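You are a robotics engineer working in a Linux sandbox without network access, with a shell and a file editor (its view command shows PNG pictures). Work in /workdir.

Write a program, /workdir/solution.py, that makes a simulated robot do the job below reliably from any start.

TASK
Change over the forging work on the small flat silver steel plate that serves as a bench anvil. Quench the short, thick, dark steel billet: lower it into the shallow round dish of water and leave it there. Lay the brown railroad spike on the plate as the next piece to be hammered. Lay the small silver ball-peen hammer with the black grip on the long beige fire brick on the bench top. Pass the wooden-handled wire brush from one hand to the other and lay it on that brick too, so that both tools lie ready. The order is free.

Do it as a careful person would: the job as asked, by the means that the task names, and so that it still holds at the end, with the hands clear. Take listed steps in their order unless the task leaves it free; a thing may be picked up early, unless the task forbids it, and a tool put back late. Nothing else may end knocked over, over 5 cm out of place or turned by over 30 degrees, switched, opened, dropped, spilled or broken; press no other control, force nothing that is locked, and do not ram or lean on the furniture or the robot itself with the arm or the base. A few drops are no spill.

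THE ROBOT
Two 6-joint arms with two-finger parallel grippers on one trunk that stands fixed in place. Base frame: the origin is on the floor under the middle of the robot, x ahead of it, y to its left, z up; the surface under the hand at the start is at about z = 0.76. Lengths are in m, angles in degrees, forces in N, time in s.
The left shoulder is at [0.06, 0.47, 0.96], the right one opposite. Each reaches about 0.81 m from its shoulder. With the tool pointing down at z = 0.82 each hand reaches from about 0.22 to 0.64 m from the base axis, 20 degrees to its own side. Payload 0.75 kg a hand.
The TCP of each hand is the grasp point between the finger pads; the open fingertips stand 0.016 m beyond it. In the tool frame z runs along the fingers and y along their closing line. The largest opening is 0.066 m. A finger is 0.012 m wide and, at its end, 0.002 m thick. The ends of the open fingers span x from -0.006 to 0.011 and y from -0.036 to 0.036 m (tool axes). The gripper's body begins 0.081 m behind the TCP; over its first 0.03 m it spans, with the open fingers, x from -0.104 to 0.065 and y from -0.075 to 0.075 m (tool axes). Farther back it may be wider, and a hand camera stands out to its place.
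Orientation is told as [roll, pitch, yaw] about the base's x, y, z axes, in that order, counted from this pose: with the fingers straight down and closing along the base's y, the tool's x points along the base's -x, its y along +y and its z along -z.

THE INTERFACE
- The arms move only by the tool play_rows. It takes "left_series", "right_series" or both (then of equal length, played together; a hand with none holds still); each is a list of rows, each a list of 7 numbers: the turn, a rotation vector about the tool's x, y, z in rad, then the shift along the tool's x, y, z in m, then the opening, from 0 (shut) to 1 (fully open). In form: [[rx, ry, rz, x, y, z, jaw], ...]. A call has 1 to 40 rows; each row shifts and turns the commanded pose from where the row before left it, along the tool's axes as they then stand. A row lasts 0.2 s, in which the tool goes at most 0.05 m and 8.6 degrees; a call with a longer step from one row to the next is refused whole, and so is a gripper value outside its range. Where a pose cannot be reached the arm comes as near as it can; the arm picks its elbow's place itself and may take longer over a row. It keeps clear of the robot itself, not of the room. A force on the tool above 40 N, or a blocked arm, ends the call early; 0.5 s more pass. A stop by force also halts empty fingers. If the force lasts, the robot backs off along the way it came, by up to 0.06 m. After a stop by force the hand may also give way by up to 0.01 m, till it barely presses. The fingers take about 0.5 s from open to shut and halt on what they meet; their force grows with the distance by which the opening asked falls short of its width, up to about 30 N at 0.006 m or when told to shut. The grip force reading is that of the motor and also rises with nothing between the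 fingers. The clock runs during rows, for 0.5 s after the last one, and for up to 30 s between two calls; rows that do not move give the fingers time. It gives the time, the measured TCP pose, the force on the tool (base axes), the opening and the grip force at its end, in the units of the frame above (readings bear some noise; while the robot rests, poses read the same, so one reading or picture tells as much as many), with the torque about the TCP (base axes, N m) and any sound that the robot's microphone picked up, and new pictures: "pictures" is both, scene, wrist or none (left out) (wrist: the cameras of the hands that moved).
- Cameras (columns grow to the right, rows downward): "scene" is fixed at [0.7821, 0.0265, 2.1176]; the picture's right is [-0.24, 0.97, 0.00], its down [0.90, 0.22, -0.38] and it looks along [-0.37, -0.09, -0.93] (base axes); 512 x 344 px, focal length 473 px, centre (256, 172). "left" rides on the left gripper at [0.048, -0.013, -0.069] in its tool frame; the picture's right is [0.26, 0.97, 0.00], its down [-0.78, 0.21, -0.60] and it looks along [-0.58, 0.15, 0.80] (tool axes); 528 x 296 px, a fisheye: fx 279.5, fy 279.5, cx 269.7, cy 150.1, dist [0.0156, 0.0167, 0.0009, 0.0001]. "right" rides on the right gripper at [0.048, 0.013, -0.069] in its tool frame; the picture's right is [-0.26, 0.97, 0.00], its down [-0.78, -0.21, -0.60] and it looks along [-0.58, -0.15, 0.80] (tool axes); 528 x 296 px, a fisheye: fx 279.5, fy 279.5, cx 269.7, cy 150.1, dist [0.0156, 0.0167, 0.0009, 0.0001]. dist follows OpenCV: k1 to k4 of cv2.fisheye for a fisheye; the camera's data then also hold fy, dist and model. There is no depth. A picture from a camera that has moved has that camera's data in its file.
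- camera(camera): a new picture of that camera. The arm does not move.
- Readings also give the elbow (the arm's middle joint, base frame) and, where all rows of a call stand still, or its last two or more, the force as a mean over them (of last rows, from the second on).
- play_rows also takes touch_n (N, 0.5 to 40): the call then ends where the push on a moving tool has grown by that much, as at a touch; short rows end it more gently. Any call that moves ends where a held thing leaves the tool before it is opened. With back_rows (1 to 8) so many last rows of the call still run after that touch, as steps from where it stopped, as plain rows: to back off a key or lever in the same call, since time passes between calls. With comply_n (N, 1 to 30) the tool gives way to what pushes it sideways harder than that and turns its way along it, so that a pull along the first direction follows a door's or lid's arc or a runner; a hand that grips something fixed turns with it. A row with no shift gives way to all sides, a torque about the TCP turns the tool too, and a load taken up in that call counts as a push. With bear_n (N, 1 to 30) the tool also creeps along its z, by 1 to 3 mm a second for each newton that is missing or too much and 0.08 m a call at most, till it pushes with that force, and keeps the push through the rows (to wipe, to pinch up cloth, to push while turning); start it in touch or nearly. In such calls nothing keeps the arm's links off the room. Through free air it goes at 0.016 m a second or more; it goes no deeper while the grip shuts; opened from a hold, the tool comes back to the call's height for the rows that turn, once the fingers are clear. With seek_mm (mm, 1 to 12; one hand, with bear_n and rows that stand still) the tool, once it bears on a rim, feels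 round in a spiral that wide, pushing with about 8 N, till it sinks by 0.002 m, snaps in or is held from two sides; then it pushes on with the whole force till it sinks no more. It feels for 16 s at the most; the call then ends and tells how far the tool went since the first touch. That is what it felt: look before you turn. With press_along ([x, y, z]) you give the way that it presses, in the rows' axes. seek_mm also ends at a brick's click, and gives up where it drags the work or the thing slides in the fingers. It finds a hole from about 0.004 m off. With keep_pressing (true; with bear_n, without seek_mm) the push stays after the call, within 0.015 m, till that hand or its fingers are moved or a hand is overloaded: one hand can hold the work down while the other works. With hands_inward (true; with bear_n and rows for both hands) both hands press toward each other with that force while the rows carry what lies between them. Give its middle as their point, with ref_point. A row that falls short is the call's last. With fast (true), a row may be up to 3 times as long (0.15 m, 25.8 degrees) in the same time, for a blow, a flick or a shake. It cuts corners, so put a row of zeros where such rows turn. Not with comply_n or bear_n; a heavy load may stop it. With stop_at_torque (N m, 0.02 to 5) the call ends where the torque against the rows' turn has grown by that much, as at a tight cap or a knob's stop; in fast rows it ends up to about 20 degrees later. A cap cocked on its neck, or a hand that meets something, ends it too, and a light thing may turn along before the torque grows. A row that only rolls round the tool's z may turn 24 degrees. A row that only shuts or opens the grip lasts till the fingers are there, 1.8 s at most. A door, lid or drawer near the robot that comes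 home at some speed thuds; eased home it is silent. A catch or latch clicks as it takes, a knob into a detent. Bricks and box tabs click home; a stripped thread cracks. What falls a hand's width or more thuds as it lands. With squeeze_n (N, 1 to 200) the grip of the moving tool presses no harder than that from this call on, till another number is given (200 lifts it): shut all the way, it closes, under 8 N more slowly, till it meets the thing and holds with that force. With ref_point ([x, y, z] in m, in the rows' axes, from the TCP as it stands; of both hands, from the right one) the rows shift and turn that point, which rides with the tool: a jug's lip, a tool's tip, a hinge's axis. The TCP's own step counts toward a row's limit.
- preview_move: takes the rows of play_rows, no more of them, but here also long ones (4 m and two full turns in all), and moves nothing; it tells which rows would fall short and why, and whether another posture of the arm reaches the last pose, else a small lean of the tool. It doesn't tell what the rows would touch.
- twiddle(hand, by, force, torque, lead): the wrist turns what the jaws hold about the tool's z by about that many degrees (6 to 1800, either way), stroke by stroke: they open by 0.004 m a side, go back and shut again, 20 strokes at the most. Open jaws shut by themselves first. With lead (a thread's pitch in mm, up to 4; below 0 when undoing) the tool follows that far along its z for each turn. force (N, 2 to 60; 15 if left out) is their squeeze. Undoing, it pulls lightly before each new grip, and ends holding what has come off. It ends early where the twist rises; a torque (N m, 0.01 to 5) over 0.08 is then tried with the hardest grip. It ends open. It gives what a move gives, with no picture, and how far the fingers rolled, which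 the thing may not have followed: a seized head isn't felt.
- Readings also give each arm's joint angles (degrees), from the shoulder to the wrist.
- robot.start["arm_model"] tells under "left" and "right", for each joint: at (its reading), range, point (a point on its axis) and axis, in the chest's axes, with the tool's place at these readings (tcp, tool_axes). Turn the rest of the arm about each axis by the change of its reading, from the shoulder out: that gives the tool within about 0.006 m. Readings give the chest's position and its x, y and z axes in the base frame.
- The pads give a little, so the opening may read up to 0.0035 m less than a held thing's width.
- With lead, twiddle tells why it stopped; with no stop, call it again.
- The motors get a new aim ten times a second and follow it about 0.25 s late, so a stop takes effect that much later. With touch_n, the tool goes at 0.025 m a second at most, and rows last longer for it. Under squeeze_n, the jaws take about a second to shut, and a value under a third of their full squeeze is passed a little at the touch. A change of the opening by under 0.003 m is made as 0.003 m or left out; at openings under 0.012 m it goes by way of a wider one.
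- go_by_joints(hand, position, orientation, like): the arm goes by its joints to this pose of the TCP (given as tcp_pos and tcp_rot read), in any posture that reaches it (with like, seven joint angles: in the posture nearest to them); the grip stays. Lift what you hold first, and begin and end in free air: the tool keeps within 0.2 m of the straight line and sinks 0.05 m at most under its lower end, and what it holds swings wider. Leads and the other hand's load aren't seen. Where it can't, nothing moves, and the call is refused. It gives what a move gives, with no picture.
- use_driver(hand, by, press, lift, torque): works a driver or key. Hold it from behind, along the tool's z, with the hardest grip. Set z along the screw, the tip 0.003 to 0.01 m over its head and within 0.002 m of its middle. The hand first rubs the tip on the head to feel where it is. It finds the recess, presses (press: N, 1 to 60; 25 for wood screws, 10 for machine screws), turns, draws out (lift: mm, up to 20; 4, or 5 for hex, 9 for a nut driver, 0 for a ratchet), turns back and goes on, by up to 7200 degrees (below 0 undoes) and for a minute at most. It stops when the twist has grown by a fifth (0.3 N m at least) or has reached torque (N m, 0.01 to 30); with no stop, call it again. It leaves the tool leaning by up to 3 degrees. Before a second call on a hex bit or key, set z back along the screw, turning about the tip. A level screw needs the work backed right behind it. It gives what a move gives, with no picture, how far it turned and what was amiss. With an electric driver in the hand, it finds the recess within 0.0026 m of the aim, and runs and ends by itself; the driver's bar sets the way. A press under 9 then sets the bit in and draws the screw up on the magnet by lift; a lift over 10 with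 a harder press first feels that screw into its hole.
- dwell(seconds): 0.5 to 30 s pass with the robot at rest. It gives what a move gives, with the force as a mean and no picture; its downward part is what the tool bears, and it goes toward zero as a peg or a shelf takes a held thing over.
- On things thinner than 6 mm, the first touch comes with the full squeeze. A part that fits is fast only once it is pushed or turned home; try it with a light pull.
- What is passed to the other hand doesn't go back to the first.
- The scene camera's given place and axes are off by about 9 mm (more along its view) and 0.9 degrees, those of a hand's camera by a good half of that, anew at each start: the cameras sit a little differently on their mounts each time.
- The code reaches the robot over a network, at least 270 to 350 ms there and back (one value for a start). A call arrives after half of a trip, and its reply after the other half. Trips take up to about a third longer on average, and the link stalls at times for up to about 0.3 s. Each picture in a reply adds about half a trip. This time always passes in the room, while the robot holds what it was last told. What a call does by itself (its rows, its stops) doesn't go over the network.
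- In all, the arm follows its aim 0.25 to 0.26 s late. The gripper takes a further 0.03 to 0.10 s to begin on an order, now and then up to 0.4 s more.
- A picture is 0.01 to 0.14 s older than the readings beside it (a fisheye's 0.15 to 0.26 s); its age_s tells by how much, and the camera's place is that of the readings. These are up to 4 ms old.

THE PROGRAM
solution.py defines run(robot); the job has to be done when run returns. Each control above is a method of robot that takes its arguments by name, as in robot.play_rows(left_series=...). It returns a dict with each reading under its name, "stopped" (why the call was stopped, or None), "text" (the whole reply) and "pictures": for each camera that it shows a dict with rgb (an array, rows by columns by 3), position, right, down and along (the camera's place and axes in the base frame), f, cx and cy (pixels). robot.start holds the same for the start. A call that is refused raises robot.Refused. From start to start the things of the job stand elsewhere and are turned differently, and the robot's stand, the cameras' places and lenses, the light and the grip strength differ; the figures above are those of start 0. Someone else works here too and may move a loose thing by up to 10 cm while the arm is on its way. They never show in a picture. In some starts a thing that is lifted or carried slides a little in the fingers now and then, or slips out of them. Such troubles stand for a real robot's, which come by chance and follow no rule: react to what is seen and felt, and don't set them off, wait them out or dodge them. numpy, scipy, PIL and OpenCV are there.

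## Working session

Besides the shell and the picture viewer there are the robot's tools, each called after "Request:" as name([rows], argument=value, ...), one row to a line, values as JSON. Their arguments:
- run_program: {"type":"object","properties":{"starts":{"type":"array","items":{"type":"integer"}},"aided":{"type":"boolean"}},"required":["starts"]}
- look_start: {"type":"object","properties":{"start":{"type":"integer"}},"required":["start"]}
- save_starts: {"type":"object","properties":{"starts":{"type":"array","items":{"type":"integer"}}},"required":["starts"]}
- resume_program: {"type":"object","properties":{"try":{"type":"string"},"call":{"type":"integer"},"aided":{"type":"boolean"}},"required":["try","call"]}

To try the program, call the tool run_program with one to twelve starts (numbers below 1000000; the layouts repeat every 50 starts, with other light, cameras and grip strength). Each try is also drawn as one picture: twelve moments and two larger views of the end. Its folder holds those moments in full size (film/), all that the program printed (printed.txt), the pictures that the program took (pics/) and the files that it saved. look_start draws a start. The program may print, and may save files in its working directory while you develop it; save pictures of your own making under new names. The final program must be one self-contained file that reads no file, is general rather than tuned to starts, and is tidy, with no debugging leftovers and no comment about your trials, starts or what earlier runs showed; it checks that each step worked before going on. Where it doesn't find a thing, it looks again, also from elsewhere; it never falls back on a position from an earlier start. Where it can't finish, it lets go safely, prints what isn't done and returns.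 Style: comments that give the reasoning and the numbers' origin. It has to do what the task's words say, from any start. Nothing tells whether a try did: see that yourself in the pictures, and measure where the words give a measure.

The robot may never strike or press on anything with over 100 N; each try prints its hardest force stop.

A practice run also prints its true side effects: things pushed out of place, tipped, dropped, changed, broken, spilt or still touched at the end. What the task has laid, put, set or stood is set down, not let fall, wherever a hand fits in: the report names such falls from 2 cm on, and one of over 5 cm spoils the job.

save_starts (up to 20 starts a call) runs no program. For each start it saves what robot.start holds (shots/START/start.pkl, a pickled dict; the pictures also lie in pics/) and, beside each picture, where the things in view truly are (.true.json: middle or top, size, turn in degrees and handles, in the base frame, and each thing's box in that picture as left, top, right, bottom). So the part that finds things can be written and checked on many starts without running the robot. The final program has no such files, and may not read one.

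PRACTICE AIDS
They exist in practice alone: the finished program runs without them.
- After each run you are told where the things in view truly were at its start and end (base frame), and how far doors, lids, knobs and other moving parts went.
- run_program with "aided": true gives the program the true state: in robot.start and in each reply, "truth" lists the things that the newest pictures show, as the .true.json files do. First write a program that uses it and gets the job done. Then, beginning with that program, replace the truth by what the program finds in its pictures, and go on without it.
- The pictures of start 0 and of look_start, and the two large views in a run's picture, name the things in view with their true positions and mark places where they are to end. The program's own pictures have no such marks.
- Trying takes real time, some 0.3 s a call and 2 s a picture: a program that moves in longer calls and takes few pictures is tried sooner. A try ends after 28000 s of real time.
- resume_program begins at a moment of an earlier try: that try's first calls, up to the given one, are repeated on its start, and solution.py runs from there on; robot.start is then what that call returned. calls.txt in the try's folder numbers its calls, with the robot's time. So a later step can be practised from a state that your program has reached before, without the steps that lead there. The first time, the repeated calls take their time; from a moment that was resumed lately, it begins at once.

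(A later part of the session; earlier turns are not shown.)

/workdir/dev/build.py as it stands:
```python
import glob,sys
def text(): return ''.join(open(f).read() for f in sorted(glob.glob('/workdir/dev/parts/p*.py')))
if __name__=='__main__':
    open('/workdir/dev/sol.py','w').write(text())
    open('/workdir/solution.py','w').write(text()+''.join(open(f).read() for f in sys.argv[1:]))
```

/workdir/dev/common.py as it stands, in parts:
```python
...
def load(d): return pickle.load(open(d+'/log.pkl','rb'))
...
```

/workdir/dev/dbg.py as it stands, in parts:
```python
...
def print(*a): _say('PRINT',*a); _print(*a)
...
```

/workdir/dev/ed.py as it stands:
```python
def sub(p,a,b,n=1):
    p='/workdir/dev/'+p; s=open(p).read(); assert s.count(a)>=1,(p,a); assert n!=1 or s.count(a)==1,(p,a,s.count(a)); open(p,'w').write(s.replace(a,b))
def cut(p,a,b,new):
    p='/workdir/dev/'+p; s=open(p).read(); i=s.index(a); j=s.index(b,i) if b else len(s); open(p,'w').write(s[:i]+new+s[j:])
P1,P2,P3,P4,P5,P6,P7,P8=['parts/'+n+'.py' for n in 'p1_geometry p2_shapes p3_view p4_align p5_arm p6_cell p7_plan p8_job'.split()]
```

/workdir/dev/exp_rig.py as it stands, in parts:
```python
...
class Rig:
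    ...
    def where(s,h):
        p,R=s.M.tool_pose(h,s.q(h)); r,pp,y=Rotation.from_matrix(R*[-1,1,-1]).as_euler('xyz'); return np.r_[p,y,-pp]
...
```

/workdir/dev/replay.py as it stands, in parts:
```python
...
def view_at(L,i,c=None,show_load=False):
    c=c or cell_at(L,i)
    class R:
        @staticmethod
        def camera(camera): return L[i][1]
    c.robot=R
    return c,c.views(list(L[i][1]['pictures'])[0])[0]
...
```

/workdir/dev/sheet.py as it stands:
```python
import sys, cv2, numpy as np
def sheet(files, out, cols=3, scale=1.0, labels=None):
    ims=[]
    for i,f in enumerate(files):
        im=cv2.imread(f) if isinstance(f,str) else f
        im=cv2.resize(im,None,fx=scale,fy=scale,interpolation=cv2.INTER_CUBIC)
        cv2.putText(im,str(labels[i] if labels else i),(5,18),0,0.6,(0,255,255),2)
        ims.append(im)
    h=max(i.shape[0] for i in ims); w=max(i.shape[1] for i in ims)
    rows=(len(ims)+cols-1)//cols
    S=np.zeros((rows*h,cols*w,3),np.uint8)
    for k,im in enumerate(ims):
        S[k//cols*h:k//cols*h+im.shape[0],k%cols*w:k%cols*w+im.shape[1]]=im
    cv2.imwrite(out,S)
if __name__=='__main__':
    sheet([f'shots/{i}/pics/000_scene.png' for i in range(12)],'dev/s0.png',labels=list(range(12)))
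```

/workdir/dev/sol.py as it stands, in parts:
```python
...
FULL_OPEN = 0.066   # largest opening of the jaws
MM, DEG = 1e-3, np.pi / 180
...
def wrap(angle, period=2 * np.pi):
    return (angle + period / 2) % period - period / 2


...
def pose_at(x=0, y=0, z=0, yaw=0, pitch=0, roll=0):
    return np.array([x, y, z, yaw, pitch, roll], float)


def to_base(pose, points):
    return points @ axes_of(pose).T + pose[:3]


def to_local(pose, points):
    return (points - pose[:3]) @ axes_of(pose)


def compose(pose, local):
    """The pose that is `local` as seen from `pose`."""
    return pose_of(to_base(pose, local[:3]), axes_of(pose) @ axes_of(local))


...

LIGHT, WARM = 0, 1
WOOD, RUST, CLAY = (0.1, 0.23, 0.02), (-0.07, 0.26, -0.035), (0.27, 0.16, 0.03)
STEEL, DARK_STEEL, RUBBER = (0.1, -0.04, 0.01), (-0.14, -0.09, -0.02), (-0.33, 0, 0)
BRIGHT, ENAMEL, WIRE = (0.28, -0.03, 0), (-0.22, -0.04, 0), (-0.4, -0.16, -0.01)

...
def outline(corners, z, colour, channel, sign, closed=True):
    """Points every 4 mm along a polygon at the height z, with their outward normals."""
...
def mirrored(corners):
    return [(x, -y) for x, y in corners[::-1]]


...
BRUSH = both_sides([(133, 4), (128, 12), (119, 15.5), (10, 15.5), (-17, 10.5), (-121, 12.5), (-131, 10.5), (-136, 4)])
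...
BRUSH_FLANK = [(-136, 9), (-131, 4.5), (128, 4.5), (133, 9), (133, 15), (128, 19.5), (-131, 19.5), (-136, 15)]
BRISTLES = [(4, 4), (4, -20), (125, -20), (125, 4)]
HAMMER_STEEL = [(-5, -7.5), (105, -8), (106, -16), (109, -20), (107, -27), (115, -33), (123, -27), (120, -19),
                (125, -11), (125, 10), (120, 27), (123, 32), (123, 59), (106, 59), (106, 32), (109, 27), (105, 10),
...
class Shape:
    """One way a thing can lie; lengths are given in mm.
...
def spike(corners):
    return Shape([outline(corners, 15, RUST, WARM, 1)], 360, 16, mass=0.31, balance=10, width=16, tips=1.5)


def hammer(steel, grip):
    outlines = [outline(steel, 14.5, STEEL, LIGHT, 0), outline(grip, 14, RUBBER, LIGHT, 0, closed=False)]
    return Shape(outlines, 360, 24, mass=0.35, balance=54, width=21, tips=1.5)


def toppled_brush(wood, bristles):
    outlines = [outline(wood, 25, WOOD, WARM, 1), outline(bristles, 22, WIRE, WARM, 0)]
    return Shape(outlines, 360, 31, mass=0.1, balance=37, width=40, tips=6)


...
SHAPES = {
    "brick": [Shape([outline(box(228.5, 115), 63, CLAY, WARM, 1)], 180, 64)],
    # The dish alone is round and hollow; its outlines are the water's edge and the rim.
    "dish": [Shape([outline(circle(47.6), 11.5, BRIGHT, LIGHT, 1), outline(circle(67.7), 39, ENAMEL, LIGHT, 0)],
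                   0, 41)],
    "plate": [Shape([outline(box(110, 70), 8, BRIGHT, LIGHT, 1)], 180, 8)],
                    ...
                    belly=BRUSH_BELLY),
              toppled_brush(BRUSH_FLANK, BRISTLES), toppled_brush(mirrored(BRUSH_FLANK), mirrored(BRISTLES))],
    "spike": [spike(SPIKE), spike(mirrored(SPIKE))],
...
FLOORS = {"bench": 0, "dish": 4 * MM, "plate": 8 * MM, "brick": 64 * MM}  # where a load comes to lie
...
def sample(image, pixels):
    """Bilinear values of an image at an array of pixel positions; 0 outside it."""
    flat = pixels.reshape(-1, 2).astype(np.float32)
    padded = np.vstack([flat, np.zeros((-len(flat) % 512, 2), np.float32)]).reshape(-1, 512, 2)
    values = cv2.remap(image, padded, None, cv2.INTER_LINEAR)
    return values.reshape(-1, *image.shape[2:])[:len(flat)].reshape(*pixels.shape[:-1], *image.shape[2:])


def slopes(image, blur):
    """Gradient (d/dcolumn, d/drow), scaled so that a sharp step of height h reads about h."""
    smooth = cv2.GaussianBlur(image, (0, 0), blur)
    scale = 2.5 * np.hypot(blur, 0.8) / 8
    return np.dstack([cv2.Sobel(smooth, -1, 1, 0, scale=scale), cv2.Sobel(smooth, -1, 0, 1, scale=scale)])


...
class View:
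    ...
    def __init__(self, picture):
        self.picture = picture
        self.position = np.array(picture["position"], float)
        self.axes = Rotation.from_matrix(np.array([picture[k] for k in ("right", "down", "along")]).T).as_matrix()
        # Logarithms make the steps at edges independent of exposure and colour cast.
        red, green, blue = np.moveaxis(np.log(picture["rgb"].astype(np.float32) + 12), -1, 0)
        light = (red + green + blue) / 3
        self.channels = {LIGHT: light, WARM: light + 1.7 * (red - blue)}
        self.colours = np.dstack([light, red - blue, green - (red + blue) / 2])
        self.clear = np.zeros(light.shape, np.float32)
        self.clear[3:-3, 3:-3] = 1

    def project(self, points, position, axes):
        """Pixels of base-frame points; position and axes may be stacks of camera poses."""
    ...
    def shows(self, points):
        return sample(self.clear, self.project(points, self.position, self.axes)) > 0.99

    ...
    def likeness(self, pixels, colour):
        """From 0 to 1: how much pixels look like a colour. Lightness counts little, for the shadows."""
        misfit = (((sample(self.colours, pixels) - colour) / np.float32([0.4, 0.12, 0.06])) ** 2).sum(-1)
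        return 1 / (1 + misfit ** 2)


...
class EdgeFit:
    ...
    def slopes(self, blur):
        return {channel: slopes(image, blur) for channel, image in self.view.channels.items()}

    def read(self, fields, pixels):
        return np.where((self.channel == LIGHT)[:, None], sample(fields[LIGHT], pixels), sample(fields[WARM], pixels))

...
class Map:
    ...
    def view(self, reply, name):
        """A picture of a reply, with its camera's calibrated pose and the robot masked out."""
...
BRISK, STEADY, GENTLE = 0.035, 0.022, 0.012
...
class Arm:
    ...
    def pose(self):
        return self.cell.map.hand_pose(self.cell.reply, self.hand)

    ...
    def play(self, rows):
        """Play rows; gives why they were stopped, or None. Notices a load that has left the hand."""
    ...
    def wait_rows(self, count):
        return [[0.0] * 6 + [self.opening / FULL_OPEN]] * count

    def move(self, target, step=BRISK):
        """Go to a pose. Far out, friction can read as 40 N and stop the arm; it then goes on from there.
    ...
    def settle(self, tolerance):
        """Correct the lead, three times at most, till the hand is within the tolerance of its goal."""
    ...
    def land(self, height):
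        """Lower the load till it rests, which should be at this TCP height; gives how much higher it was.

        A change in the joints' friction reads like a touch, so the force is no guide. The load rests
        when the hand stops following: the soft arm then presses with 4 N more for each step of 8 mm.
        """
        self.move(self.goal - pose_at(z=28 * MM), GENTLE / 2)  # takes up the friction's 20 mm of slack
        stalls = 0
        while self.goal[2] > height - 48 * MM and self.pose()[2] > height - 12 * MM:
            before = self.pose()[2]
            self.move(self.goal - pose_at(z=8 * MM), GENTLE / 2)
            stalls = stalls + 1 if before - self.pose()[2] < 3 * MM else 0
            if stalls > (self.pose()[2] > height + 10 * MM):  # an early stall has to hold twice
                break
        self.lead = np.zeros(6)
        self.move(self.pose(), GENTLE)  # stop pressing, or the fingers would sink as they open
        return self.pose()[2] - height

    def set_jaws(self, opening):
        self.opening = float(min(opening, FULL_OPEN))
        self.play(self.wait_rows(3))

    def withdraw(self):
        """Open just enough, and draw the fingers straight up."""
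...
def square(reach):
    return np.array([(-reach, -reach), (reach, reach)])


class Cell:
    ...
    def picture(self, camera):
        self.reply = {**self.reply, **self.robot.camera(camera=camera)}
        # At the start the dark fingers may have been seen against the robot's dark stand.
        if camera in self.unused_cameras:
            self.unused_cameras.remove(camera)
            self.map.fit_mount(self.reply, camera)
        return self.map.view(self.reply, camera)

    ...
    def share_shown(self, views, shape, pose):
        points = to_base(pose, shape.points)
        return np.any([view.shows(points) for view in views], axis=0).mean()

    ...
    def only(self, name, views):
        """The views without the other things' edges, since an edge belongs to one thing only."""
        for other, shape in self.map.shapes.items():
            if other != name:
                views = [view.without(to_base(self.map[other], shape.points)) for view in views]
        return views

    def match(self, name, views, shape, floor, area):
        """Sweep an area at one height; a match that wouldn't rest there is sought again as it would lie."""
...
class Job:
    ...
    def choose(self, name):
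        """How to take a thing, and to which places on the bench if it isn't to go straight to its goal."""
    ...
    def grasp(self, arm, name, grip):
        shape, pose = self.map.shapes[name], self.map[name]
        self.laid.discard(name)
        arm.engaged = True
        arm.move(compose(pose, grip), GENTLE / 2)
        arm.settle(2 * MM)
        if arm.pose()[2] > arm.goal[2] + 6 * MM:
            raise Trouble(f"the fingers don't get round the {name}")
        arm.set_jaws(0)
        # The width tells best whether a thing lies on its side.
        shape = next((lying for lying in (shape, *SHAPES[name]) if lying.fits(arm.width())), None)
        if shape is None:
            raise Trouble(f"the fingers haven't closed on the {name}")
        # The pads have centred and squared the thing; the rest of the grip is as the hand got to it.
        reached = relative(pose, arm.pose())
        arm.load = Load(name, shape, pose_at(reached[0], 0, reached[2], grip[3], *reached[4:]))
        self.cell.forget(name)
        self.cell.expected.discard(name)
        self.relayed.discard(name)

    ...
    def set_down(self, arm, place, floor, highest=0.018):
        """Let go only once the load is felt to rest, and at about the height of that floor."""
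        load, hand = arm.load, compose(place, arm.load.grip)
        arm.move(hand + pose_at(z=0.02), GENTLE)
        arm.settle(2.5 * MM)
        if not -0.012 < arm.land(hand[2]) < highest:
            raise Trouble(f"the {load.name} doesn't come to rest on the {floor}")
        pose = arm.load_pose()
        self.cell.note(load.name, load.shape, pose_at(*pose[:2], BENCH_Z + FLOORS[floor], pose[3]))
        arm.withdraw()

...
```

View /workdir/dev/a.png

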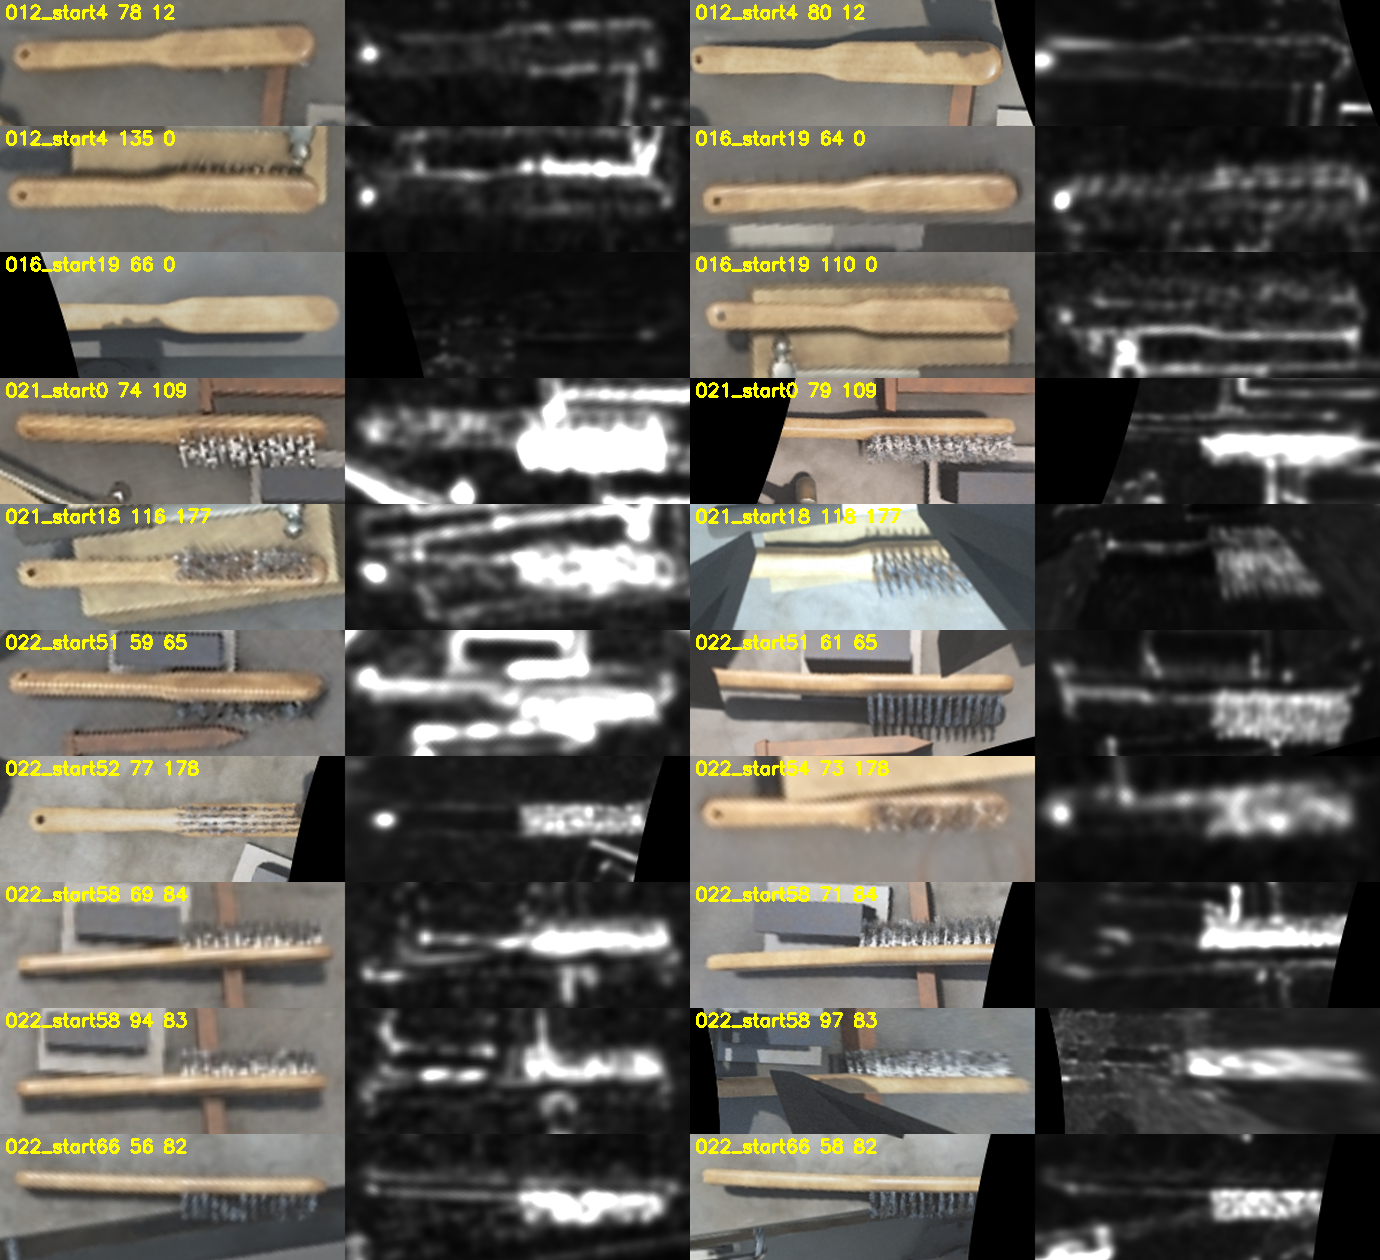

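```bash
cd /workdir/dev && cat > edit11.py <<'E'
from ed import *
# gentle final descent
sub(P8,'''        arm.move(compose(pose, grip), GENTLE / 2)
        arm.settle(2 * MM)
''','''        arm.move(compose(pose, grip), GENTLE / 2)
        arm.settle(4 * MM)  # a smaller miss may be the fingertips on the bench, which mustn't press
''')
sub(P2,"mass=0.31, balance=10, width=16, tips=1.5)","mass=0.31, balance=10, width=16, tips=2.5)")
sub(P2,"mass=0.35, balance=54, width=21, tips=1.5)","mass=0.35, balance=54, width=21, tips=3.5)")
sub(P5,'''        self.opening = float(min(opening, FULL_OPEN))
        self.play(self.wait_rows(3))
''','''        self.opening = float(min(opening, FULL_OPEN))
        if self.play(self.wait_rows(3)):  # a stop halts the fingers on their way
            self.play(self.wait_rows(3))
''')
# landing depth
sub(P5,"while self.goal[2] > height - 48 * MM and self.pose()[2] > height - 12 * MM:","while self.goal[2] > height - 64 * MM and self.pose()[2] > height - 25 * MM:")
sub(P8,"if not -0.012 < arm.land(hand[2]) < highest:","if not -0.025 < arm.land(hand[2]) < highest:")
# roughness
sub(P2,"LIGHT, WARM = 0, 1","LIGHT, WARM, ROUGH = range(3)")
sub(P2,"BRIGHT, ENAMEL, WIRE = (0.28, -0.03, 0), (-0.22, -0.04, 0), (-0.4, -0.16, -0.01)","BRIGHT, ENAMEL, ANY_COLOUR = (0.28, -0.03, 0), (-0.22, -0.04, 0), (np.nan,) * 3")
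sub(P2,"outline(bristles, 22, WIRE, WARM, 0)]","outline(bristles, 22, ANY_COLOUR, ROUGH, 1)]")
sub(P2,"BRISTLES = [(4, 4), (4, -20), (125, -20), (125, 4)]","BRISTLES = [(4, 4), (4, -20), (125, -20), (125, 4)]\nBRISTLE_TIPS = [(4, 13), (4, -13), (125, -13), (125, 13)]")
sub(P2,"toppled_brush(mirrored(BRUSH_FLANK), mirrored(BRISTLES))],","""toppled_brush(mirrored(BRUSH_FLANK), mirrored(BRISTLES)),
              Shape([outline(BRUSH, 8, WOOD, WARM, 1), outline(BRISTLE_TIPS, 28, ANY_COLOUR, ROUGH, 1)], 360, 40,
                    mass=0.1, balance=37, width=30, tips=4)],""")
sub(P3,"        self.channels = {LIGHT: light, WARM: light + 1.7 * (red - blue)}\n","""        specks = cv2.GaussianBlur(np.abs(light - cv2.medianBlur(light, 5)), (0, 0), 1.5)
        self.channels = [light, light + 1.7 * (red - blue), np.log(specks + 0.03)]
""")
sub(P3,"misfit = (((sample(self.colours, pixels) - colour) / np.float32([0.4, 0.12, 0.06])) ** 2).sum(-1)","misfit = np.nansum(((sample(self.colours, pixels) - colour) / np.float32([0.4, 0.12, 0.06])) ** 2, -1)")
sub(P4,"return {channel: slopes(image, blur) for channel, image in self.view.channels.items()}","return [slopes(image, blur) for image in self.view.channels]")
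sub(P4,"        return np.where((self.channel == LIGHT)[:, None], sample(fields[LIGHT], pixels), sample(fields[WARM], pixels))","        return np.choose(self.channel.astype(int)[:, None], [sample(field, pixels) for field in fields])")
E
python3 edit11.py && python3 build.py && cat > t_fall.py <<'E'
from replay import *
import sol,sys
D=pickle.load(open('fallen.pkl','rb'))
def run(d):
    c,v=view_at(d['L'],1); t=d['t']
    if t['foot_top_z'][0]<.7: return ''
    c.map.shapes.pop('brush',None); c.expected.discard('brush')
    views=c.only('brush',[v]); area=np.array(t['centre'][:2])+square(.1)
    res=[]
    for k,shape in enumerate(SHAPES['brush']):
        opts=[]
        for holder in FLOORS:
            low,high=area
            if holder!='bench':
                if holder not in c.map.shapes: continue
                near=c.map[holder][:2]+square(c.map.shapes[holder].radius+shape.balance)
                low,high=np.maximum(low,near[0]),np.minimum(high,near[1])
            if (high>low).all(): opts.append(c.match('brush',views,shape,FLOORS[holder],(low,high)))
        f,p=max(opts,key=cost_of); sh=c.share_shown(views,shape,p)
        e=to_local(p,np.array(t['centre']))*1000
        res.append((f,sh,len(shape.points),e[0],e[1],(p[2]-t['foot_top_z'][0])*1000,wrap(p[3]-t['yaw']*DEG)/DEG))
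    return d['run'],d['i'],d['cam'],t['tilt'],t['foot_top_z'][0],res
if __name__=='__main__':
    from multiprocessing import Pool
    with Pool(2) as P: R=[r for r in P.map(run,D,1) if r]
    pickle.dump(R,open('fall_res.pkl','wb'))
E
cat > t_fall2.py <<'E'
import pickle,numpy as np,sys
R=pickle.load(open('fall_res.pkl','rb')); pen=float(sys.argv[1]); bad=0
for run,i,cam,tilt,z,res in R:
    sc=[(f-pen*sh)*n for f,sh,n,*_ in res]; k=int(np.argmax(sc))
    want={0} if tilt<35 else {3} if tilt>150 else {1,2}
    r=res[k]; ok=k in want and abs(r[4])<7 and abs(r[3])<12 and abs(r[6])<6
    margin=sc[k]/max(sorted(sc)[-2],1)
    bad+=not ok
    if not ok or margin<1.3 or r[0]/r[1]<.4 or len(sys.argv)>2: print('OK ' if ok else 'BAD',run,i,cam,tilt,z,'k',k,'rel',' '.join('%.2f'%(x[0]/max(x[1],.01)) for x in res),'sc',np.round(sc),'err',np.round(r[3:]))
print(bad,'bad of',len(R))
E
time python3 t_fall.py && python3 t_fall2.py .25
```

```text
OK  012_start4 78 scene 12 0.732 k 0 rel 0.62 0.39 0.34 0.49 sc [54. 25. 18. 52.] err [-2. -5. 28. -0.]
BAD 012_start4 135 scene 0 0.824 k 2 rel 0.59 0.47 0.54 0.49 sc [44. 38. 44. 42.] err [  7. -13.   0.  -1.]
OK  016_start19 64 scene 0 0.76 k 0 rel 0.70 0.42 0.51 0.44 sc [74. 39. 60. 48.] err [0. 2. 0. 2.]
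OK  016_start19 66 left 0 0.76 k 0 rel 0.72 0.34 0.27 0.48 sc [64. 19.  5. 52.] err [-4. -0.  0. -0.]
OK  016_start19 110 scene 0 0.824 k 0 rel 0.49 0.38 0.42 0.31 sc [35. 27. 29. 12.] err [-3. -2.  0. -0.]
OK  016_start31 53 scene 0 0.76 k 0 rel 0.78 0.61 0.48 0.52 sc [87. 81. 53. 67.] err [-0.  2.  0. -0.]
OK  016_start31 55 left 0 0.76 k 0 rel 0.65 0.39 0.36 0.47 sc [66. 31. 25. 54.] err [-0.  2.  0. -0.]
OK  016_start62 54 scene 83 0.757 k 1 rel 0.35 0.66 0.64 0.35 sc [17. 93. 88. 25.] err [ 3. -0.  3. -1.]
OK  016_start62 78 scene 83 0.757 k 1 rel 0.36 0.70 0.63 0.36 sc [ 18. 101.  87.  27.] err [ 1.  1.  3. -1.]
OK  016_start62 128 scene 83 0.757 k 1 rel 0.35 0.64 0.64 0.39 sc [17. 89. 87. 34.] err [ 1.  1.  3. -2.]
OK  016_start62 216 scene 83 0.757 k 1 rel 0.36 0.67 0.58 0.40 sc [17. 95. 75. 36.] err [ 4.  2.  3. -2.]
OK  020_start30 52 scene 0 0.76 k 0 rel 0.64 0.52 0.35 0.47 sc [64. 60. 24. 55.] err [-2. -2.  0. -1.]
BAD 020_start30 90 scene 0 0.824 k 2 rel 0.47 0.00 0.57 0.37 sc [ 33. -32.  43.  24.] err [ 10.  20.   0. 178.]
BAD 020_start31 110 scene 177 0.819 k 1 rel 0.29 0.37 0.32 0.24 sc [ 5. 17. 11. -1.] err [  50.   81.   22. -175.]
OK  021_start0 74 scene 109 0.758 k 1 rel 0.55 0.58 0.46 0.49 sc [40. 65. 38. 53.] err [ 0. -2.  2. -1.]
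OK  021_start0 209 right 99 0.759 k 1 rel 0.27 0.74 0.64 0.26 sc [ 3. 80. 61.  1.] err [-8. -1.  1.  1.]
OK  021_start11 72 scene 0 0.76 k 0 rel 0.73 0.52 0.45 0.56 sc [73. 59. 42. 56.] err [-0. -1.  0. -0.]
BAD 021_start11 95 scene 0 0.824 k 1 rel 0.39 0.42 0.42 0.37 sc [23. 37. 35. 28.] err [6. 5. 0. 2.]
BAD 021_start18 116 scene 177 0.819 k 3 rel 0.00 0.35 0.32 0.37 sc [-37.  19.  14.  24.] err [-10.  -9.   5. 178.]
BAD 021_start18 118 right 177 0.819 k 1 rel 0.00 0.42 0.37 0.35 sc [-24.  17.  14.  13.] err [ -2. -34.  17.   8.]
BAD 021_start26 92 right 83 0.757 k 1 rel 0.36 0.70 0.59 0.25 sc [ 16. 101.  70.  -1.] err [25. -0.  3. -1.]
OK  021_start28 73 right 83 0.757 k 1 rel 0.33 0.59 0.52 0.29 sc [12. 73. 59.  9.] err [-0.  1.  3.  1.]
OK  022_start50 90 scene 178 0.755 k 3 rel 0.65 0.47 0.43 0.59 sc [65. 49. 41. 82.] err [-2. -0.  5.  0.]
OK  022_start51 59 scene 65 0.757 k 1 rel 0.64 0.56 0.43 0.53 sc [52. 58. 31. 55.] err [ 4.  6.  3. -1.]
OK  022_start51 61 left 65 0.757 k 1 rel 0.33 0.49 0.46 0.26 sc [10. 45. 43.  2.] err [-0.  2.  3. -1.]
OK  022_start51 191 scene 83 0.757 k 1 rel 0.51 0.66 0.37 0.55 sc [36. 73. 24. 61.] err [ 4.  4.  3. -2.]
OK  022_start51 214 scene 178 0.755 k 3 rel 0.71 0.41 0.41 0.60 sc [57. 32. 30. 68.] err [ 2. -0.  5.  0.]
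OK  022_start52 75 scene 178 0.755 k 3 rel 0.71 0.35 0.44 0.65 sc [76. 22. 42. 98.] err [-3. -2.  5. -1.]
BAD 022_start52 110 scene 177 0.819 k 1 rel 0.31 0.38 0.31 0.33 sc [ 9. 24. 14. 18.] err [0. 0. 5. 6.]
OK  022_start54 73 scene 178 0.755 k 3 rel 0.62 0.40 0.35 0.52 sc [45. 29. 20. 54.] err [ 3. -3.  5.  1.]
OK  022_start55 53 scene 0 0.76 k 0 rel 0.75 0.43 0.49 0.54 sc [83. 41. 55. 72.] err [8. 1. 0. 1.]
OK  022_start55 91 scene 0 0.824 k 0 rel 0.56 0.41 0.41 0.39 sc [40. 34. 30. 27.] err [ 8.  0.  0. -0.]
BAD 022_start55 126 right 0 0.824 k 3 rel 0.00 0.20 0.21 0.24 sc [-11. -11.  -8.  -3.] err [-16. -99. -64.  82.]
BAD 022_start57 108 scene 83 0.821 k 2 rel 0.32 0.46 0.62 0.30 sc [10. 30. 54.  8.] err [-2. -9.  3.  2.]
OK  022_start58 69 scene 84 0.756 k 2 rel 0.44 0.53 0.61 0.48 sc [20. 46. 58. 34.] err [-1. -2. 17.  2.]
BAD 022_start58 97 left 83 0.773 k 2 rel 0.29 0.50 0.69 0.26 sc [ 4. 51. 82.  1.] err [-52.  -3.   2.  -3.]
BAD 022_start58 148 right 83 0.773 k 2 rel 0.30 0.40 0.46 0.29 sc [ 6. 29. 37.  6.] err [ -11.  -21.   -1. -179.]
OK  022_start59 60 scene 0 0.76 k 0 rel 0.64 0.48 0.44 0.48 sc [64. 52. 43. 56.] err [ 2.  0.  0. -2.]
OK  022_start59 111 scene 0 0.824 k 0 rel 0.59 0.43 0.35 0.22 sc [34. 31. 17. -6.] err [-1. -2.  0.  1.]
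BAD 022_start62 81 scene 13 0.76 k 0 rel 0.82 0.44 0.36 0.57 sc [94. 43. 24. 78.] err [ 5. -9.  0. -4.]
OK  022_start63 75 right 83 0.757 k 1 rel 0.38 0.71 0.58 0.23 sc [17. 87. 70. -4.] err [-2. -1.  3. -3.]
OK  022_start63 103 scene 83 0.821 k 1 rel 0.34 0.46 0.52 0.27 sc [12. 44. 41.  3.] err [2. 0. 3. 0.]
OK  022_start65 127 scene 0 0.824 k 0 rel 0.72 0.38 0.44 0.56 sc [73. 29. 29. 61.] err [ 5. -2.  0. -0.]
BAD 022_start66 58 left 82 0.756 k 1 rel 0.33 0.57 0.64 0.26 sc [11. 73. 62.  2.] err [45. -2.  4. -1.]
14 bad of 89
real	1m55.013s
user	3m43.106s
sys	0m3.377s
```

```bash
cd /workdir/dev && python3 - <<'E'
import pickle,numpy as np
R=pickle.load(open('fall_res.pkl','rb'))
for r in R:
    if (r[0],r[1]) in (('016_start62',54),('016_start31',53),('022_start66',58),('021_start26',92)):
        print(r[:5]); [print('   ',np.round(x,2)) for x in r[5]]
E
cat > t_rough2.py <<'E'
from replay import *
from sheet import sheet
import sys
D=pickle.load(open('fallen.pkl','rb'))
sel=[('016_start62',54),('016_start31',53),('022_start66',58),('021_start26',92),('022_start51',59),('020_start30',90),('012_start4',135),('020_start31',110),('022_start52',110),('022_start54',73),('022_start58',148),('021_start18',118)]
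ims=[];lab=[]
for d in D:
    if (d['run'],d['i']) not in sel: continue
    c,v=view_at(d['L'],1); t=d['t']
    x,y=np.meshgrid(np.arange(-150,150,1.)*MM,np.arange(55,-55,-1.)*MM)
    P=pose_at(*t['centre'][:2],t['foot_top_z'][0]+.025,t['yaw']*DEG)
    px=v.project(to_base(P,np.dstack([x,y,0*x])),v.position,v.axes)
    rgb=sample(v.picture['rgb'],px)[...,::-1]
    light=v.channels[LIGHT]
    hp=np.abs(light-cv2.medianBlur(light,5))
    hp2=np.abs(light-cv2.GaussianBlur(light,(0,0),1.5))
    gx,gy=cv2.Sobel(light,-1,1,0,scale=1/8),cv2.Sobel(light,-1,0,1,scale=1/8)
    ev=cv2.cornerMinEigenVal(light,5,3)
    cs=[np.exp(v.channels[ROUGH])-.03,cv2.GaussianBlur(cv2.medianBlur(hp,5),(0,0),1)*1.5,np.sqrt(np.maximum(ev,0))*1.]
    ims.append(np.hstack([rgb]+[cv2.cvtColor(np.clip(sample(r,px)*255/.15,0,255).astype(np.uint8),cv2.COLOR_GRAY2BGR) for r in cs])); lab.append(f"{d['run']} {d['i']} {t['tilt']}")
sheet(ims,'a.png',cols=1,scale=1,labels=lab)
E
python3 t_rough2.py
```

```text
('016_start31', 53, 'scene', 0, 0.76)
    [  0.78   1.   164.    -0.     2.     0.    -0.  ]
    [  0.61   1.   226.    -4.     6.     0.    -0.  ]
    [  0.48   1.   226.    -3.39 -14.16   0.    -2.5 ]
    [  0.52   1.   244.    -0.     4.     0.   180.  ]
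('016_start62', 54, 'scene', 83, 0.757)
    [  0.35   1.   164.    -2.76 -15.37   3.     2.  ]
    [ 6.60e-01  1.00e+00  2.26e+02  2.83e+00 -1.20e-01  3.00e+00 -5.00e-01]
    [  0.64   1.   226.    -5.65   0.25   3.   179.5 ]
    [  0.35   1.   244.    -9.9   -9.9    3.    -3.  ]
('021_start26', 92, 'right', 83, 0.757)
    [  0.31   0.86 164.    -1.48 -18.81   3.    -0.5 ]
    [ 7.00e-01  1.00e+00  2.26e+02  2.53e+01 -1.00e-02  3.00e+00 -5.00e-01]
    [  0.54   0.92 226.    -5.4    1.7    3.   179.5 ]
    [ 2.400e-01  9.700e-01  2.440e+02 -2.790e+01  1.028e+01  3.000e+00
  1.795e+02]
('022_start66', 58, 'left', 82, 0.756)
    [  0.27   0.8  164.     3.24   4.63   4.   179.  ]
    [  0.57   1.   226.    45.07  -2.21   4.    -1.  ]
    [  0.45   0.71 226.    82.84   2.42   4.   179.  ]
    [ 2.400e-01  9.100e-01  2.440e+02 -1.344e+01  2.365e+01  4.000e+00
  1.765e+02]
```

View /workdir/dev/a.png

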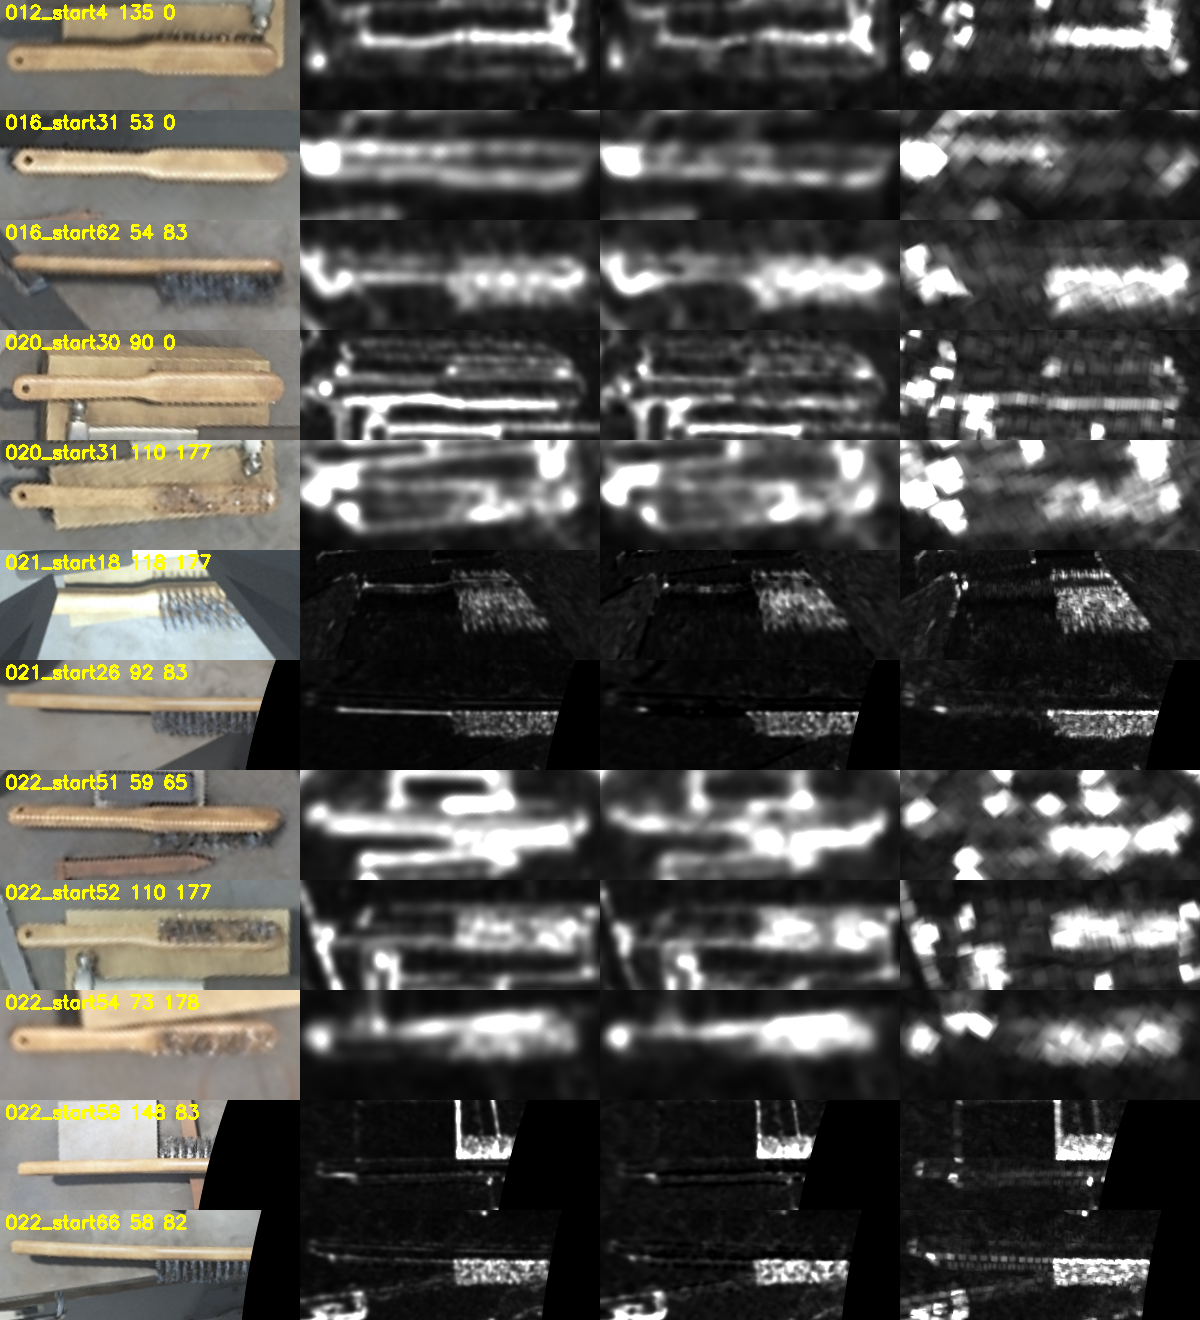

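```bash
cd /workdir/dev && cat > edit12.py <<'E'
from ed import *
sub(P3,"""        specks = cv2.GaussianBlur(np.abs(light - cv2.medianBlur(light, 5)), (0, 0), 1.5)
        self.channels = [light, light + 1.7 * (red - blue), np.log(specks + 0.03)]
""","""        # Bristles differ from shadows in being speckled: they vary in all directions at once.
        specks = cv2.GaussianBlur(np.sqrt(np.abs(cv2.cornerMinEigenVal(light, 5))), (0, 0), 1.5)
        self.channels = [light, light + 1.7 * (red - blue), 3 * np.clip(specks, 0.04, 0.14)]
""")
E
python3 edit12.py && python3 build.py && time python3 t_fall.py && python3 t_fall2.py .25
```

```text
OK  016_start62 54 scene 83 0.757 k 1 rel 0.35 0.58 0.53 0.22 sc [17. 74. 64. -7.] err [ 3. -0.  3. -1.]
OK  016_start62 78 scene 83 0.757 k 1 rel 0.36 0.57 0.54 0.23 sc [18. 72. 64. -5.] err [ 4.  1.  3. -1.]
OK  016_start62 128 scene 83 0.757 k 1 rel 0.35 0.56 0.52 0.24 sc [17. 71. 61. -1.] err [ 1.  1.  3. -2.]
OK  016_start62 178 scene 83 0.757 k 1 rel 0.33 0.57 0.50 0.23 sc [13. 73. 58. -5.] err [ 4.  2.  3. -0.]
OK  016_start62 216 scene 83 0.757 k 1 rel 0.36 0.58 0.52 0.25 sc [17. 74. 61.  1.] err [ 4.  2.  3. -2.]
OK  020_start12 121 scene 83 0.821 k 2 rel 0.38 0.39 0.37 0.27 sc [17. 22. 22.  3.] err [ 5. -3.  3. -0.]
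OK  020_start30 54 left 0 0.76 k 0 rel 0.72 0.30 0.26 0.46 sc [53.  9.  3. 43.] err [-4.  2.  0. -1.]
OK  020_start31 53 scene 178 0.755 k 3 rel 0.56 0.32 0.41 0.49 sc [49. 16. 36. 58.] err [ 0.  2.  5. -2.]
BAD 020_start31 110 scene 177 0.819 k 0 rel 0.29 0.15 0.13 0.25 sc [  5. -19. -21.  -1.] err [ 3.  3.  5. -2.]
BAD 021_start0 74 scene 109 0.758 k 0 rel 0.55 0.36 0.30 0.38 sc [40. 21. 10. 26.] err [ 0. -6.  2. -1.]
BAD 021_start0 207 scene 99 0.759 k 0 rel 0.46 0.39 0.31 0.35 sc [31. 27. 12. 19.] err [ 2. -6.  1. -2.]
OK  021_start0 312 scene 83 0.757 k 1 rel 0.48 0.51 0.45 0.34 sc [37. 58. 45. 23.] err [ 2. -3.  3. -2.]
OK  021_start11 95 scene 0 0.824 k 0 rel 0.39 0.29 0.27 0.24 sc [23.  8.  4. -2.] err [ 4.  0.  0. -0.]
OK  021_start18 81 scene 178 0.755 k 3 rel 0.63 0.26 0.33 0.52 sc [63.  2. 17. 67.] err [ 4. -2.  5.  0.]
OK  021_start18 83 right 178 0.755 k 3 rel 0.39 0.20 0.34 0.34 sc [ 17. -11.  10.  18.] err [ 0. -0.  5.  0.]
BAD 021_start18 116 scene 177 0.819 k 2 rel 0.00 0.36 0.38 0.31 sc [-37.  14.  16.  12.] err [-18.  26.   5.   8.]
BAD 021_start18 118 right 177 0.819 k 1 rel 0.00 0.37 0.18 0.22 sc [-24.  11. -13.  -5.] err [-30. -25.   5.   3.]
OK  021_start26 90 scene 83 0.757 k 1 rel 0.39 0.55 0.48 0.26 sc [23. 67. 52.  2.] err [ 5.  0.  3. -1.]
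BAD 021_start26 112 scene 83 0.821 k 1 rel 0.27 0.44 0.40 0.25 sc [ 3. 25. 20. -1.] err [  6. -34. -61.  -1.]
BAD 021_start28 108 scene 83 0.821 k 2 rel 0.00 0.43 0.47 0.00 sc [-38.  26.  26. -54.] err [ 26.  12.   3. 178.]
BAD 022_start50 90 scene 178 0.755 k 0 rel 0.65 0.34 0.32 0.50 sc [65. 19. 15. 62.] err [-1. -9.  5.  0.]
BAD 022_start50 92 right 178 0.755 k 0 rel 0.44 0.17 0.18 0.33 sc [ 22. -18. -16.  16.] err [13. -3.  5.  0.]
BAD 022_start50 126 scene 177 0.819 k 0 rel 0.41 0.14 0.20 0.34 sc [ 18. -25.  -8.  14.] err [ 3. -1.  5. -1.]
BAD 022_start51 59 scene 65 0.757 k 0 rel 0.64 0.45 0.38 0.45 sc [52. 37. 24. 38.] err [  0. -12.  11.  -1.]
OK  022_start51 191 scene 83 0.757 k 1 rel 0.51 0.52 0.47 0.37 sc [36. 49. 38. 23.] err [ 4.  4.  3. -2.]
BAD 022_start51 214 scene 178 0.755 k 0 rel 0.71 0.40 0.40 0.53 sc [57. 29. 29. 51.] err [-0. -4.  5.  0.]
BAD 022_start52 75 scene 178 0.755 k 0 rel 0.71 0.33 0.33 0.54 sc [76. 17. 17. 71.] err [-0. -2.  5. -1.]
BAD 022_start52 110 scene 177 0.819 k 0 rel 0.31 0.27 0.28 0.22 sc [ 9.  4.  6. -7.] err [  1. -13.   5. 176.]
BAD 022_start54 73 scene 178 0.755 k 0 rel 0.62 0.31 0.26 0.47 sc [45. 12.  3. 44.] err [  7. -12.   5.   1.]
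BAD 022_start55 126 right 0 0.824 k 0 rel 0.00 0.15 0.12 0.16 sc [-11. -23. -23. -21.] err [10. 21. -0. 29.]
BAD 022_start57 108 scene 83 0.821 k 2 rel 0.32 0.31 0.45 0.21 sc [10. 11. 29. -9.] err [ -2. -10.   3.   2.]
BAD 022_start58 69 scene 84 0.756 k 1 rel 0.44 0.43 0.45 0.34 sc [20. 32. 32. 13.] err [  -4.    1.   17. -178.]
BAD 022_start58 71 right 84 0.756 k 1 rel 0.25 0.40 0.40 0.17 sc [  0.  23.  19. -14.] err [-9. 24. 17.  2.]
OK  022_start58 94 scene 83 0.773 k 2 rel 0.42 0.49 0.52 0.32 sc [24. 41. 48. 15.] err [-0. -2.  3.  2.]
BAD 022_start58 97 left 83 0.773 k 2 rel 0.29 0.40 0.56 0.24 sc [ 4. 31. 57. -3.] err [-52.  -3.   2.  -3.]
OK  022_start58 146 scene 83 0.773 k 2 rel 0.42 0.55 0.54 0.22 sc [24. 48. 54. -4.] err [-2. -2.  3.  1.]
BAD 022_start58 148 right 83 0.773 k 1 rel 0.30 0.46 0.34 0.26 sc [ 6. 27. 16.  2.] err [ 9. 21. -1.  1.]
BAD 022_start62 81 scene 13 0.76 k 0 rel 0.82 0.30 0.30 0.51 sc [94. 12. 12. 64.] err [ 5. -9.  0. -4.]
OK  022_start63 103 scene 83 0.821 k 1 rel 0.34 0.32 0.31 0.25 sc [12. 13. 10.  0.] err [ 3. -1.  3.  0.]
OK  022_start65 83 scene 0 0.76 k 0 rel 0.75 0.37 0.35 0.55 sc [59. 23. 23. 51.] err [ 2. -1.  0.  1.]
OK  022_start65 127 scene 0 0.824 k 0 rel 0.72 0.37 0.42 0.54 sc [73. 20. 24. 57.] err [ 5. -2.  0. -0.]
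OK  022_start66 56 scene 82 0.756 k 1 rel 0.38 0.61 0.53 0.26 sc [21. 82. 63.  2.] err [ 4. -1.  4. -1.]
OK  022_start66 97 scene 83 0.821 k 1 rel 0.32 0.45 0.46 0.22 sc [12. 41. 38. -6.] err [ 4. -1.  3. -1.]
22 bad of 89
real	1m57.315s
user	3m47.288s
sys	0m3.145s
```

```bash
cd /workdir/dev && cat > t_rough3.py <<'E'
from replay import *
D=pickle.load(open('fallen.pkl','rb'))
g=np.array([(x,y,0) for x in np.arange(12,120,6) for y in (-6,0,6)])*MM
out=[]
for d in D:
    t=d['t']
    if t['foot_top_z'][0]<.7: continue
    c,v=view_at(d['L'],1)
    light=v.channels[LIGHT]; sp=np.sqrt(np.abs(cv2.cornerMinEigenVal(light,5))); med=np.median(sp)
    P=pose_at(*t['centre'][:2],t['foot_top_z'][0]+.024,t['yaw']*DEG)
    def val(dx,dy):
        pts=to_base(P,g+[dx*MM,dy*MM,0]); sh=v.shows(pts)
        return np.median(sample(sp,v.project(pts[sh],v.position,v.axes))) if sh.sum()>8 else 0
    cls='up' if t['tilt']<35 else 'down' if t['tilt']>150 else 'side'
    if cls=='up': good=0; bad=max(val(dx,dy) for dx in (0,-130) for dy in (-22,0,22))
    elif cls=='down': good=val(0,0); bad=max(val(dx,dy) for dx,dy in ((0,24),(0,-24),(-130,0),(-130,22),(-130,-22)))
    else:
        s=1 if val(0,9)>val(0,-9) else -1; good=val(0,9*s); bad=max(val(0,-30*s),val(-130,9*s),val(-130,-30*s))
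    out.append((cls,d['cam']=='scene',good,bad,med,d['run'],d['i'],t['foot_top_z'][0]))
for o in sorted(out): print(o[0],'scene' if o[1] else 'hand ','good %.3f bad %.3f med %.3f'%o[2:5],*o[5:])
E
python3 t_rough3.py | awk '{k=$1$2; n[k]++; if($1!="side"||n[k]<9||$6>0.05) print}'
```

```text
down hand  good 0.060 bad 0.019 med 0.009 022_start50 92 0.755
down hand  good 0.068 bad 0.029 med 0.012 021_start18 83 0.755
down hand  good 0.074 bad 0.018 med 0.019 022_start52 77 0.755
down hand  good 0.078 bad 0.038 med 0.012 021_start18 118 0.819
down hand  good 0.139 bad 0.014 med 0.011 020_start31 55 0.755
down scene good 0.079 bad 0.038 med 0.018 022_start52 75 0.755
down scene good 0.106 bad 0.062 med 0.017 020_start31 110 0.819
down scene good 0.115 bad 0.053 med 0.014 022_start54 73 0.755
down scene good 0.118 bad 0.061 med 0.015 022_start50 90 0.755
down scene good 0.119 bad 0.053 med 0.015 022_start50 126 0.819
down scene good 0.139 bad 0.062 med 0.018 021_start18 81 0.755
down scene good 0.141 bad 0.079 med 0.024 022_start51 214 0.755
down scene good 0.145 bad 0.058 med 0.018 022_start52 110 0.819
down scene good 0.162 bad 0.072 med 0.018 021_start18 116 0.819
down scene good 0.184 bad 0.063 med 0.017 020_start31 53 0.755
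side hand  good 0.062 bad 0.010 med 0.009 021_start26 92 0.757
side hand  good 0.069 bad 0.011 med 0.012 016_start62 80 0.757
side hand  good 0.070 bad 0.021 med 0.019 021_start28 73 0.757
side hand  good 0.071 bad 0.012 med 0.013 016_start62 180 0.757
side hand  good 0.076 bad 0.010 med 0.012 016_start62 130 0.757
side hand  good 0.077 bad 0.010 med 0.012 016_start62 56 0.757
side hand  good 0.080 bad 0.017 med 0.019 022_start63 75 0.757
side hand  good 0.087 bad 0.016 med 0.012 022_start51 61 0.757
side scene good 0.088 bad 0.026 med 0.011 022_start63 103 0.821
side scene good 0.110 bad 0.044 med 0.017 022_start66 97 0.821
side scene good 0.130 bad 0.036 med 0.024 016_start62 216 0.757
side scene good 0.136 bad 0.030 med 0.011 022_start63 73 0.757
side scene good 0.138 bad 0.048 med 0.021 022_start58 146 0.773
side scene good 0.141 bad 0.048 med 0.024 016_start62 128 0.757
side scene good 0.145 bad 0.041 med 0.024 016_start62 54 0.757
side scene good 0.151 bad 0.049 med 0.024 016_start62 178 0.757
side scene good 0.155 bad 0.085 med 0.013 021_start28 108 0.821
side scene good 0.161 bad 0.052 med 0.022 022_start58 94 0.773
side scene good 0.191 bad 0.061 med 0.022 022_start58 69 0.756
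side scene good 0.232 bad 0.059 med 0.024 021_start26 90 0.757
side scene good 0.269 bad 0.054 med 0.024 021_start26 112 0.821
side scene good 0.296 bad 0.061 med 0.015 021_start0 207 0.759
side scene good 0.310 bad 0.053 med 0.015 021_start0 312 0.757
side scene good 0.346 bad 0.054 med 0.015 021_start0 74 0.758
up hand  good 0.000 bad 0.013 med 0.009 022_start59 72 0.76
up hand  good 0.000 bad 0.013 med 0.010 016_start19 66 0.76
up hand  good 0.000 bad 0.013 med 0.014 022_start62 83 0.76
up hand  good 0.000 bad 0.019 med 0.007 020_start30 54 0.76
up hand  good 0.000 bad 0.019 med 0.009 022_start59 62 0.76
up hand  good 0.000 bad 0.019 med 0.010 021_start11 74 0.76
up hand  good 0.000 bad 0.019 med 0.012 016_start31 55 0.76
up hand  good 0.000 bad 0.019 med 0.011 012_start4 80 0.732
up hand  good 0.000 bad 0.023 med 0.012 022_start65 85 0.76
up hand  good 0.000 bad 0.025 med 0.017 022_start55 55 0.76
up hand  good 0.000 bad 0.081 med 0.010 022_start55 126 0.824
up scene good 0.000 bad 0.041 med 0.013 016_start19 64 0.76
up scene good 0.000 bad 0.042 med 0.026 022_start65 83 0.76
up scene good 0.000 bad 0.044 med 0.017 022_start55 53 0.76
up scene good 0.000 bad 0.044 med 0.018 022_start59 70 0.76
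up scene good 0.000 bad 0.046 med 0.024 022_start62 81 0.76
up scene good 0.000 bad 0.051 med 0.014 012_start4 78 0.732
up scene good 0.000 bad 0.051 med 0.019 020_start30 52 0.76
up scene good 0.000 bad 0.052 med 0.018 022_start59 60 0.76
up scene good 0.000 bad 0.060 med 0.016 022_start55 91 0.824
up scene good 0.000 bad 0.074 med 0.018 022_start59 111 0.824
up scene good 0.000 bad 0.080 med 0.013 016_start19 110 0.824
up scene good 0.000 bad 0.084 med 0.019 021_start11 95 0.824
up scene good 0.000 bad 0.088 med 0.019 020_start30 90 0.824
up scene good 0.000 bad 0.089 med 0.026 022_start65 127 0.824
up scene good 0.000 bad 0.092 med 0.017 016_start31 53 0.76
up scene good 0.000 bad 0.111 med 0.017 016_start31 93 0.824
up scene good 0.000 bad 0.123 med 0.019 021_start11 72 0.76
up scene good 0.000 bad 0.185 med 0.014 012_start4 135 0.824
```

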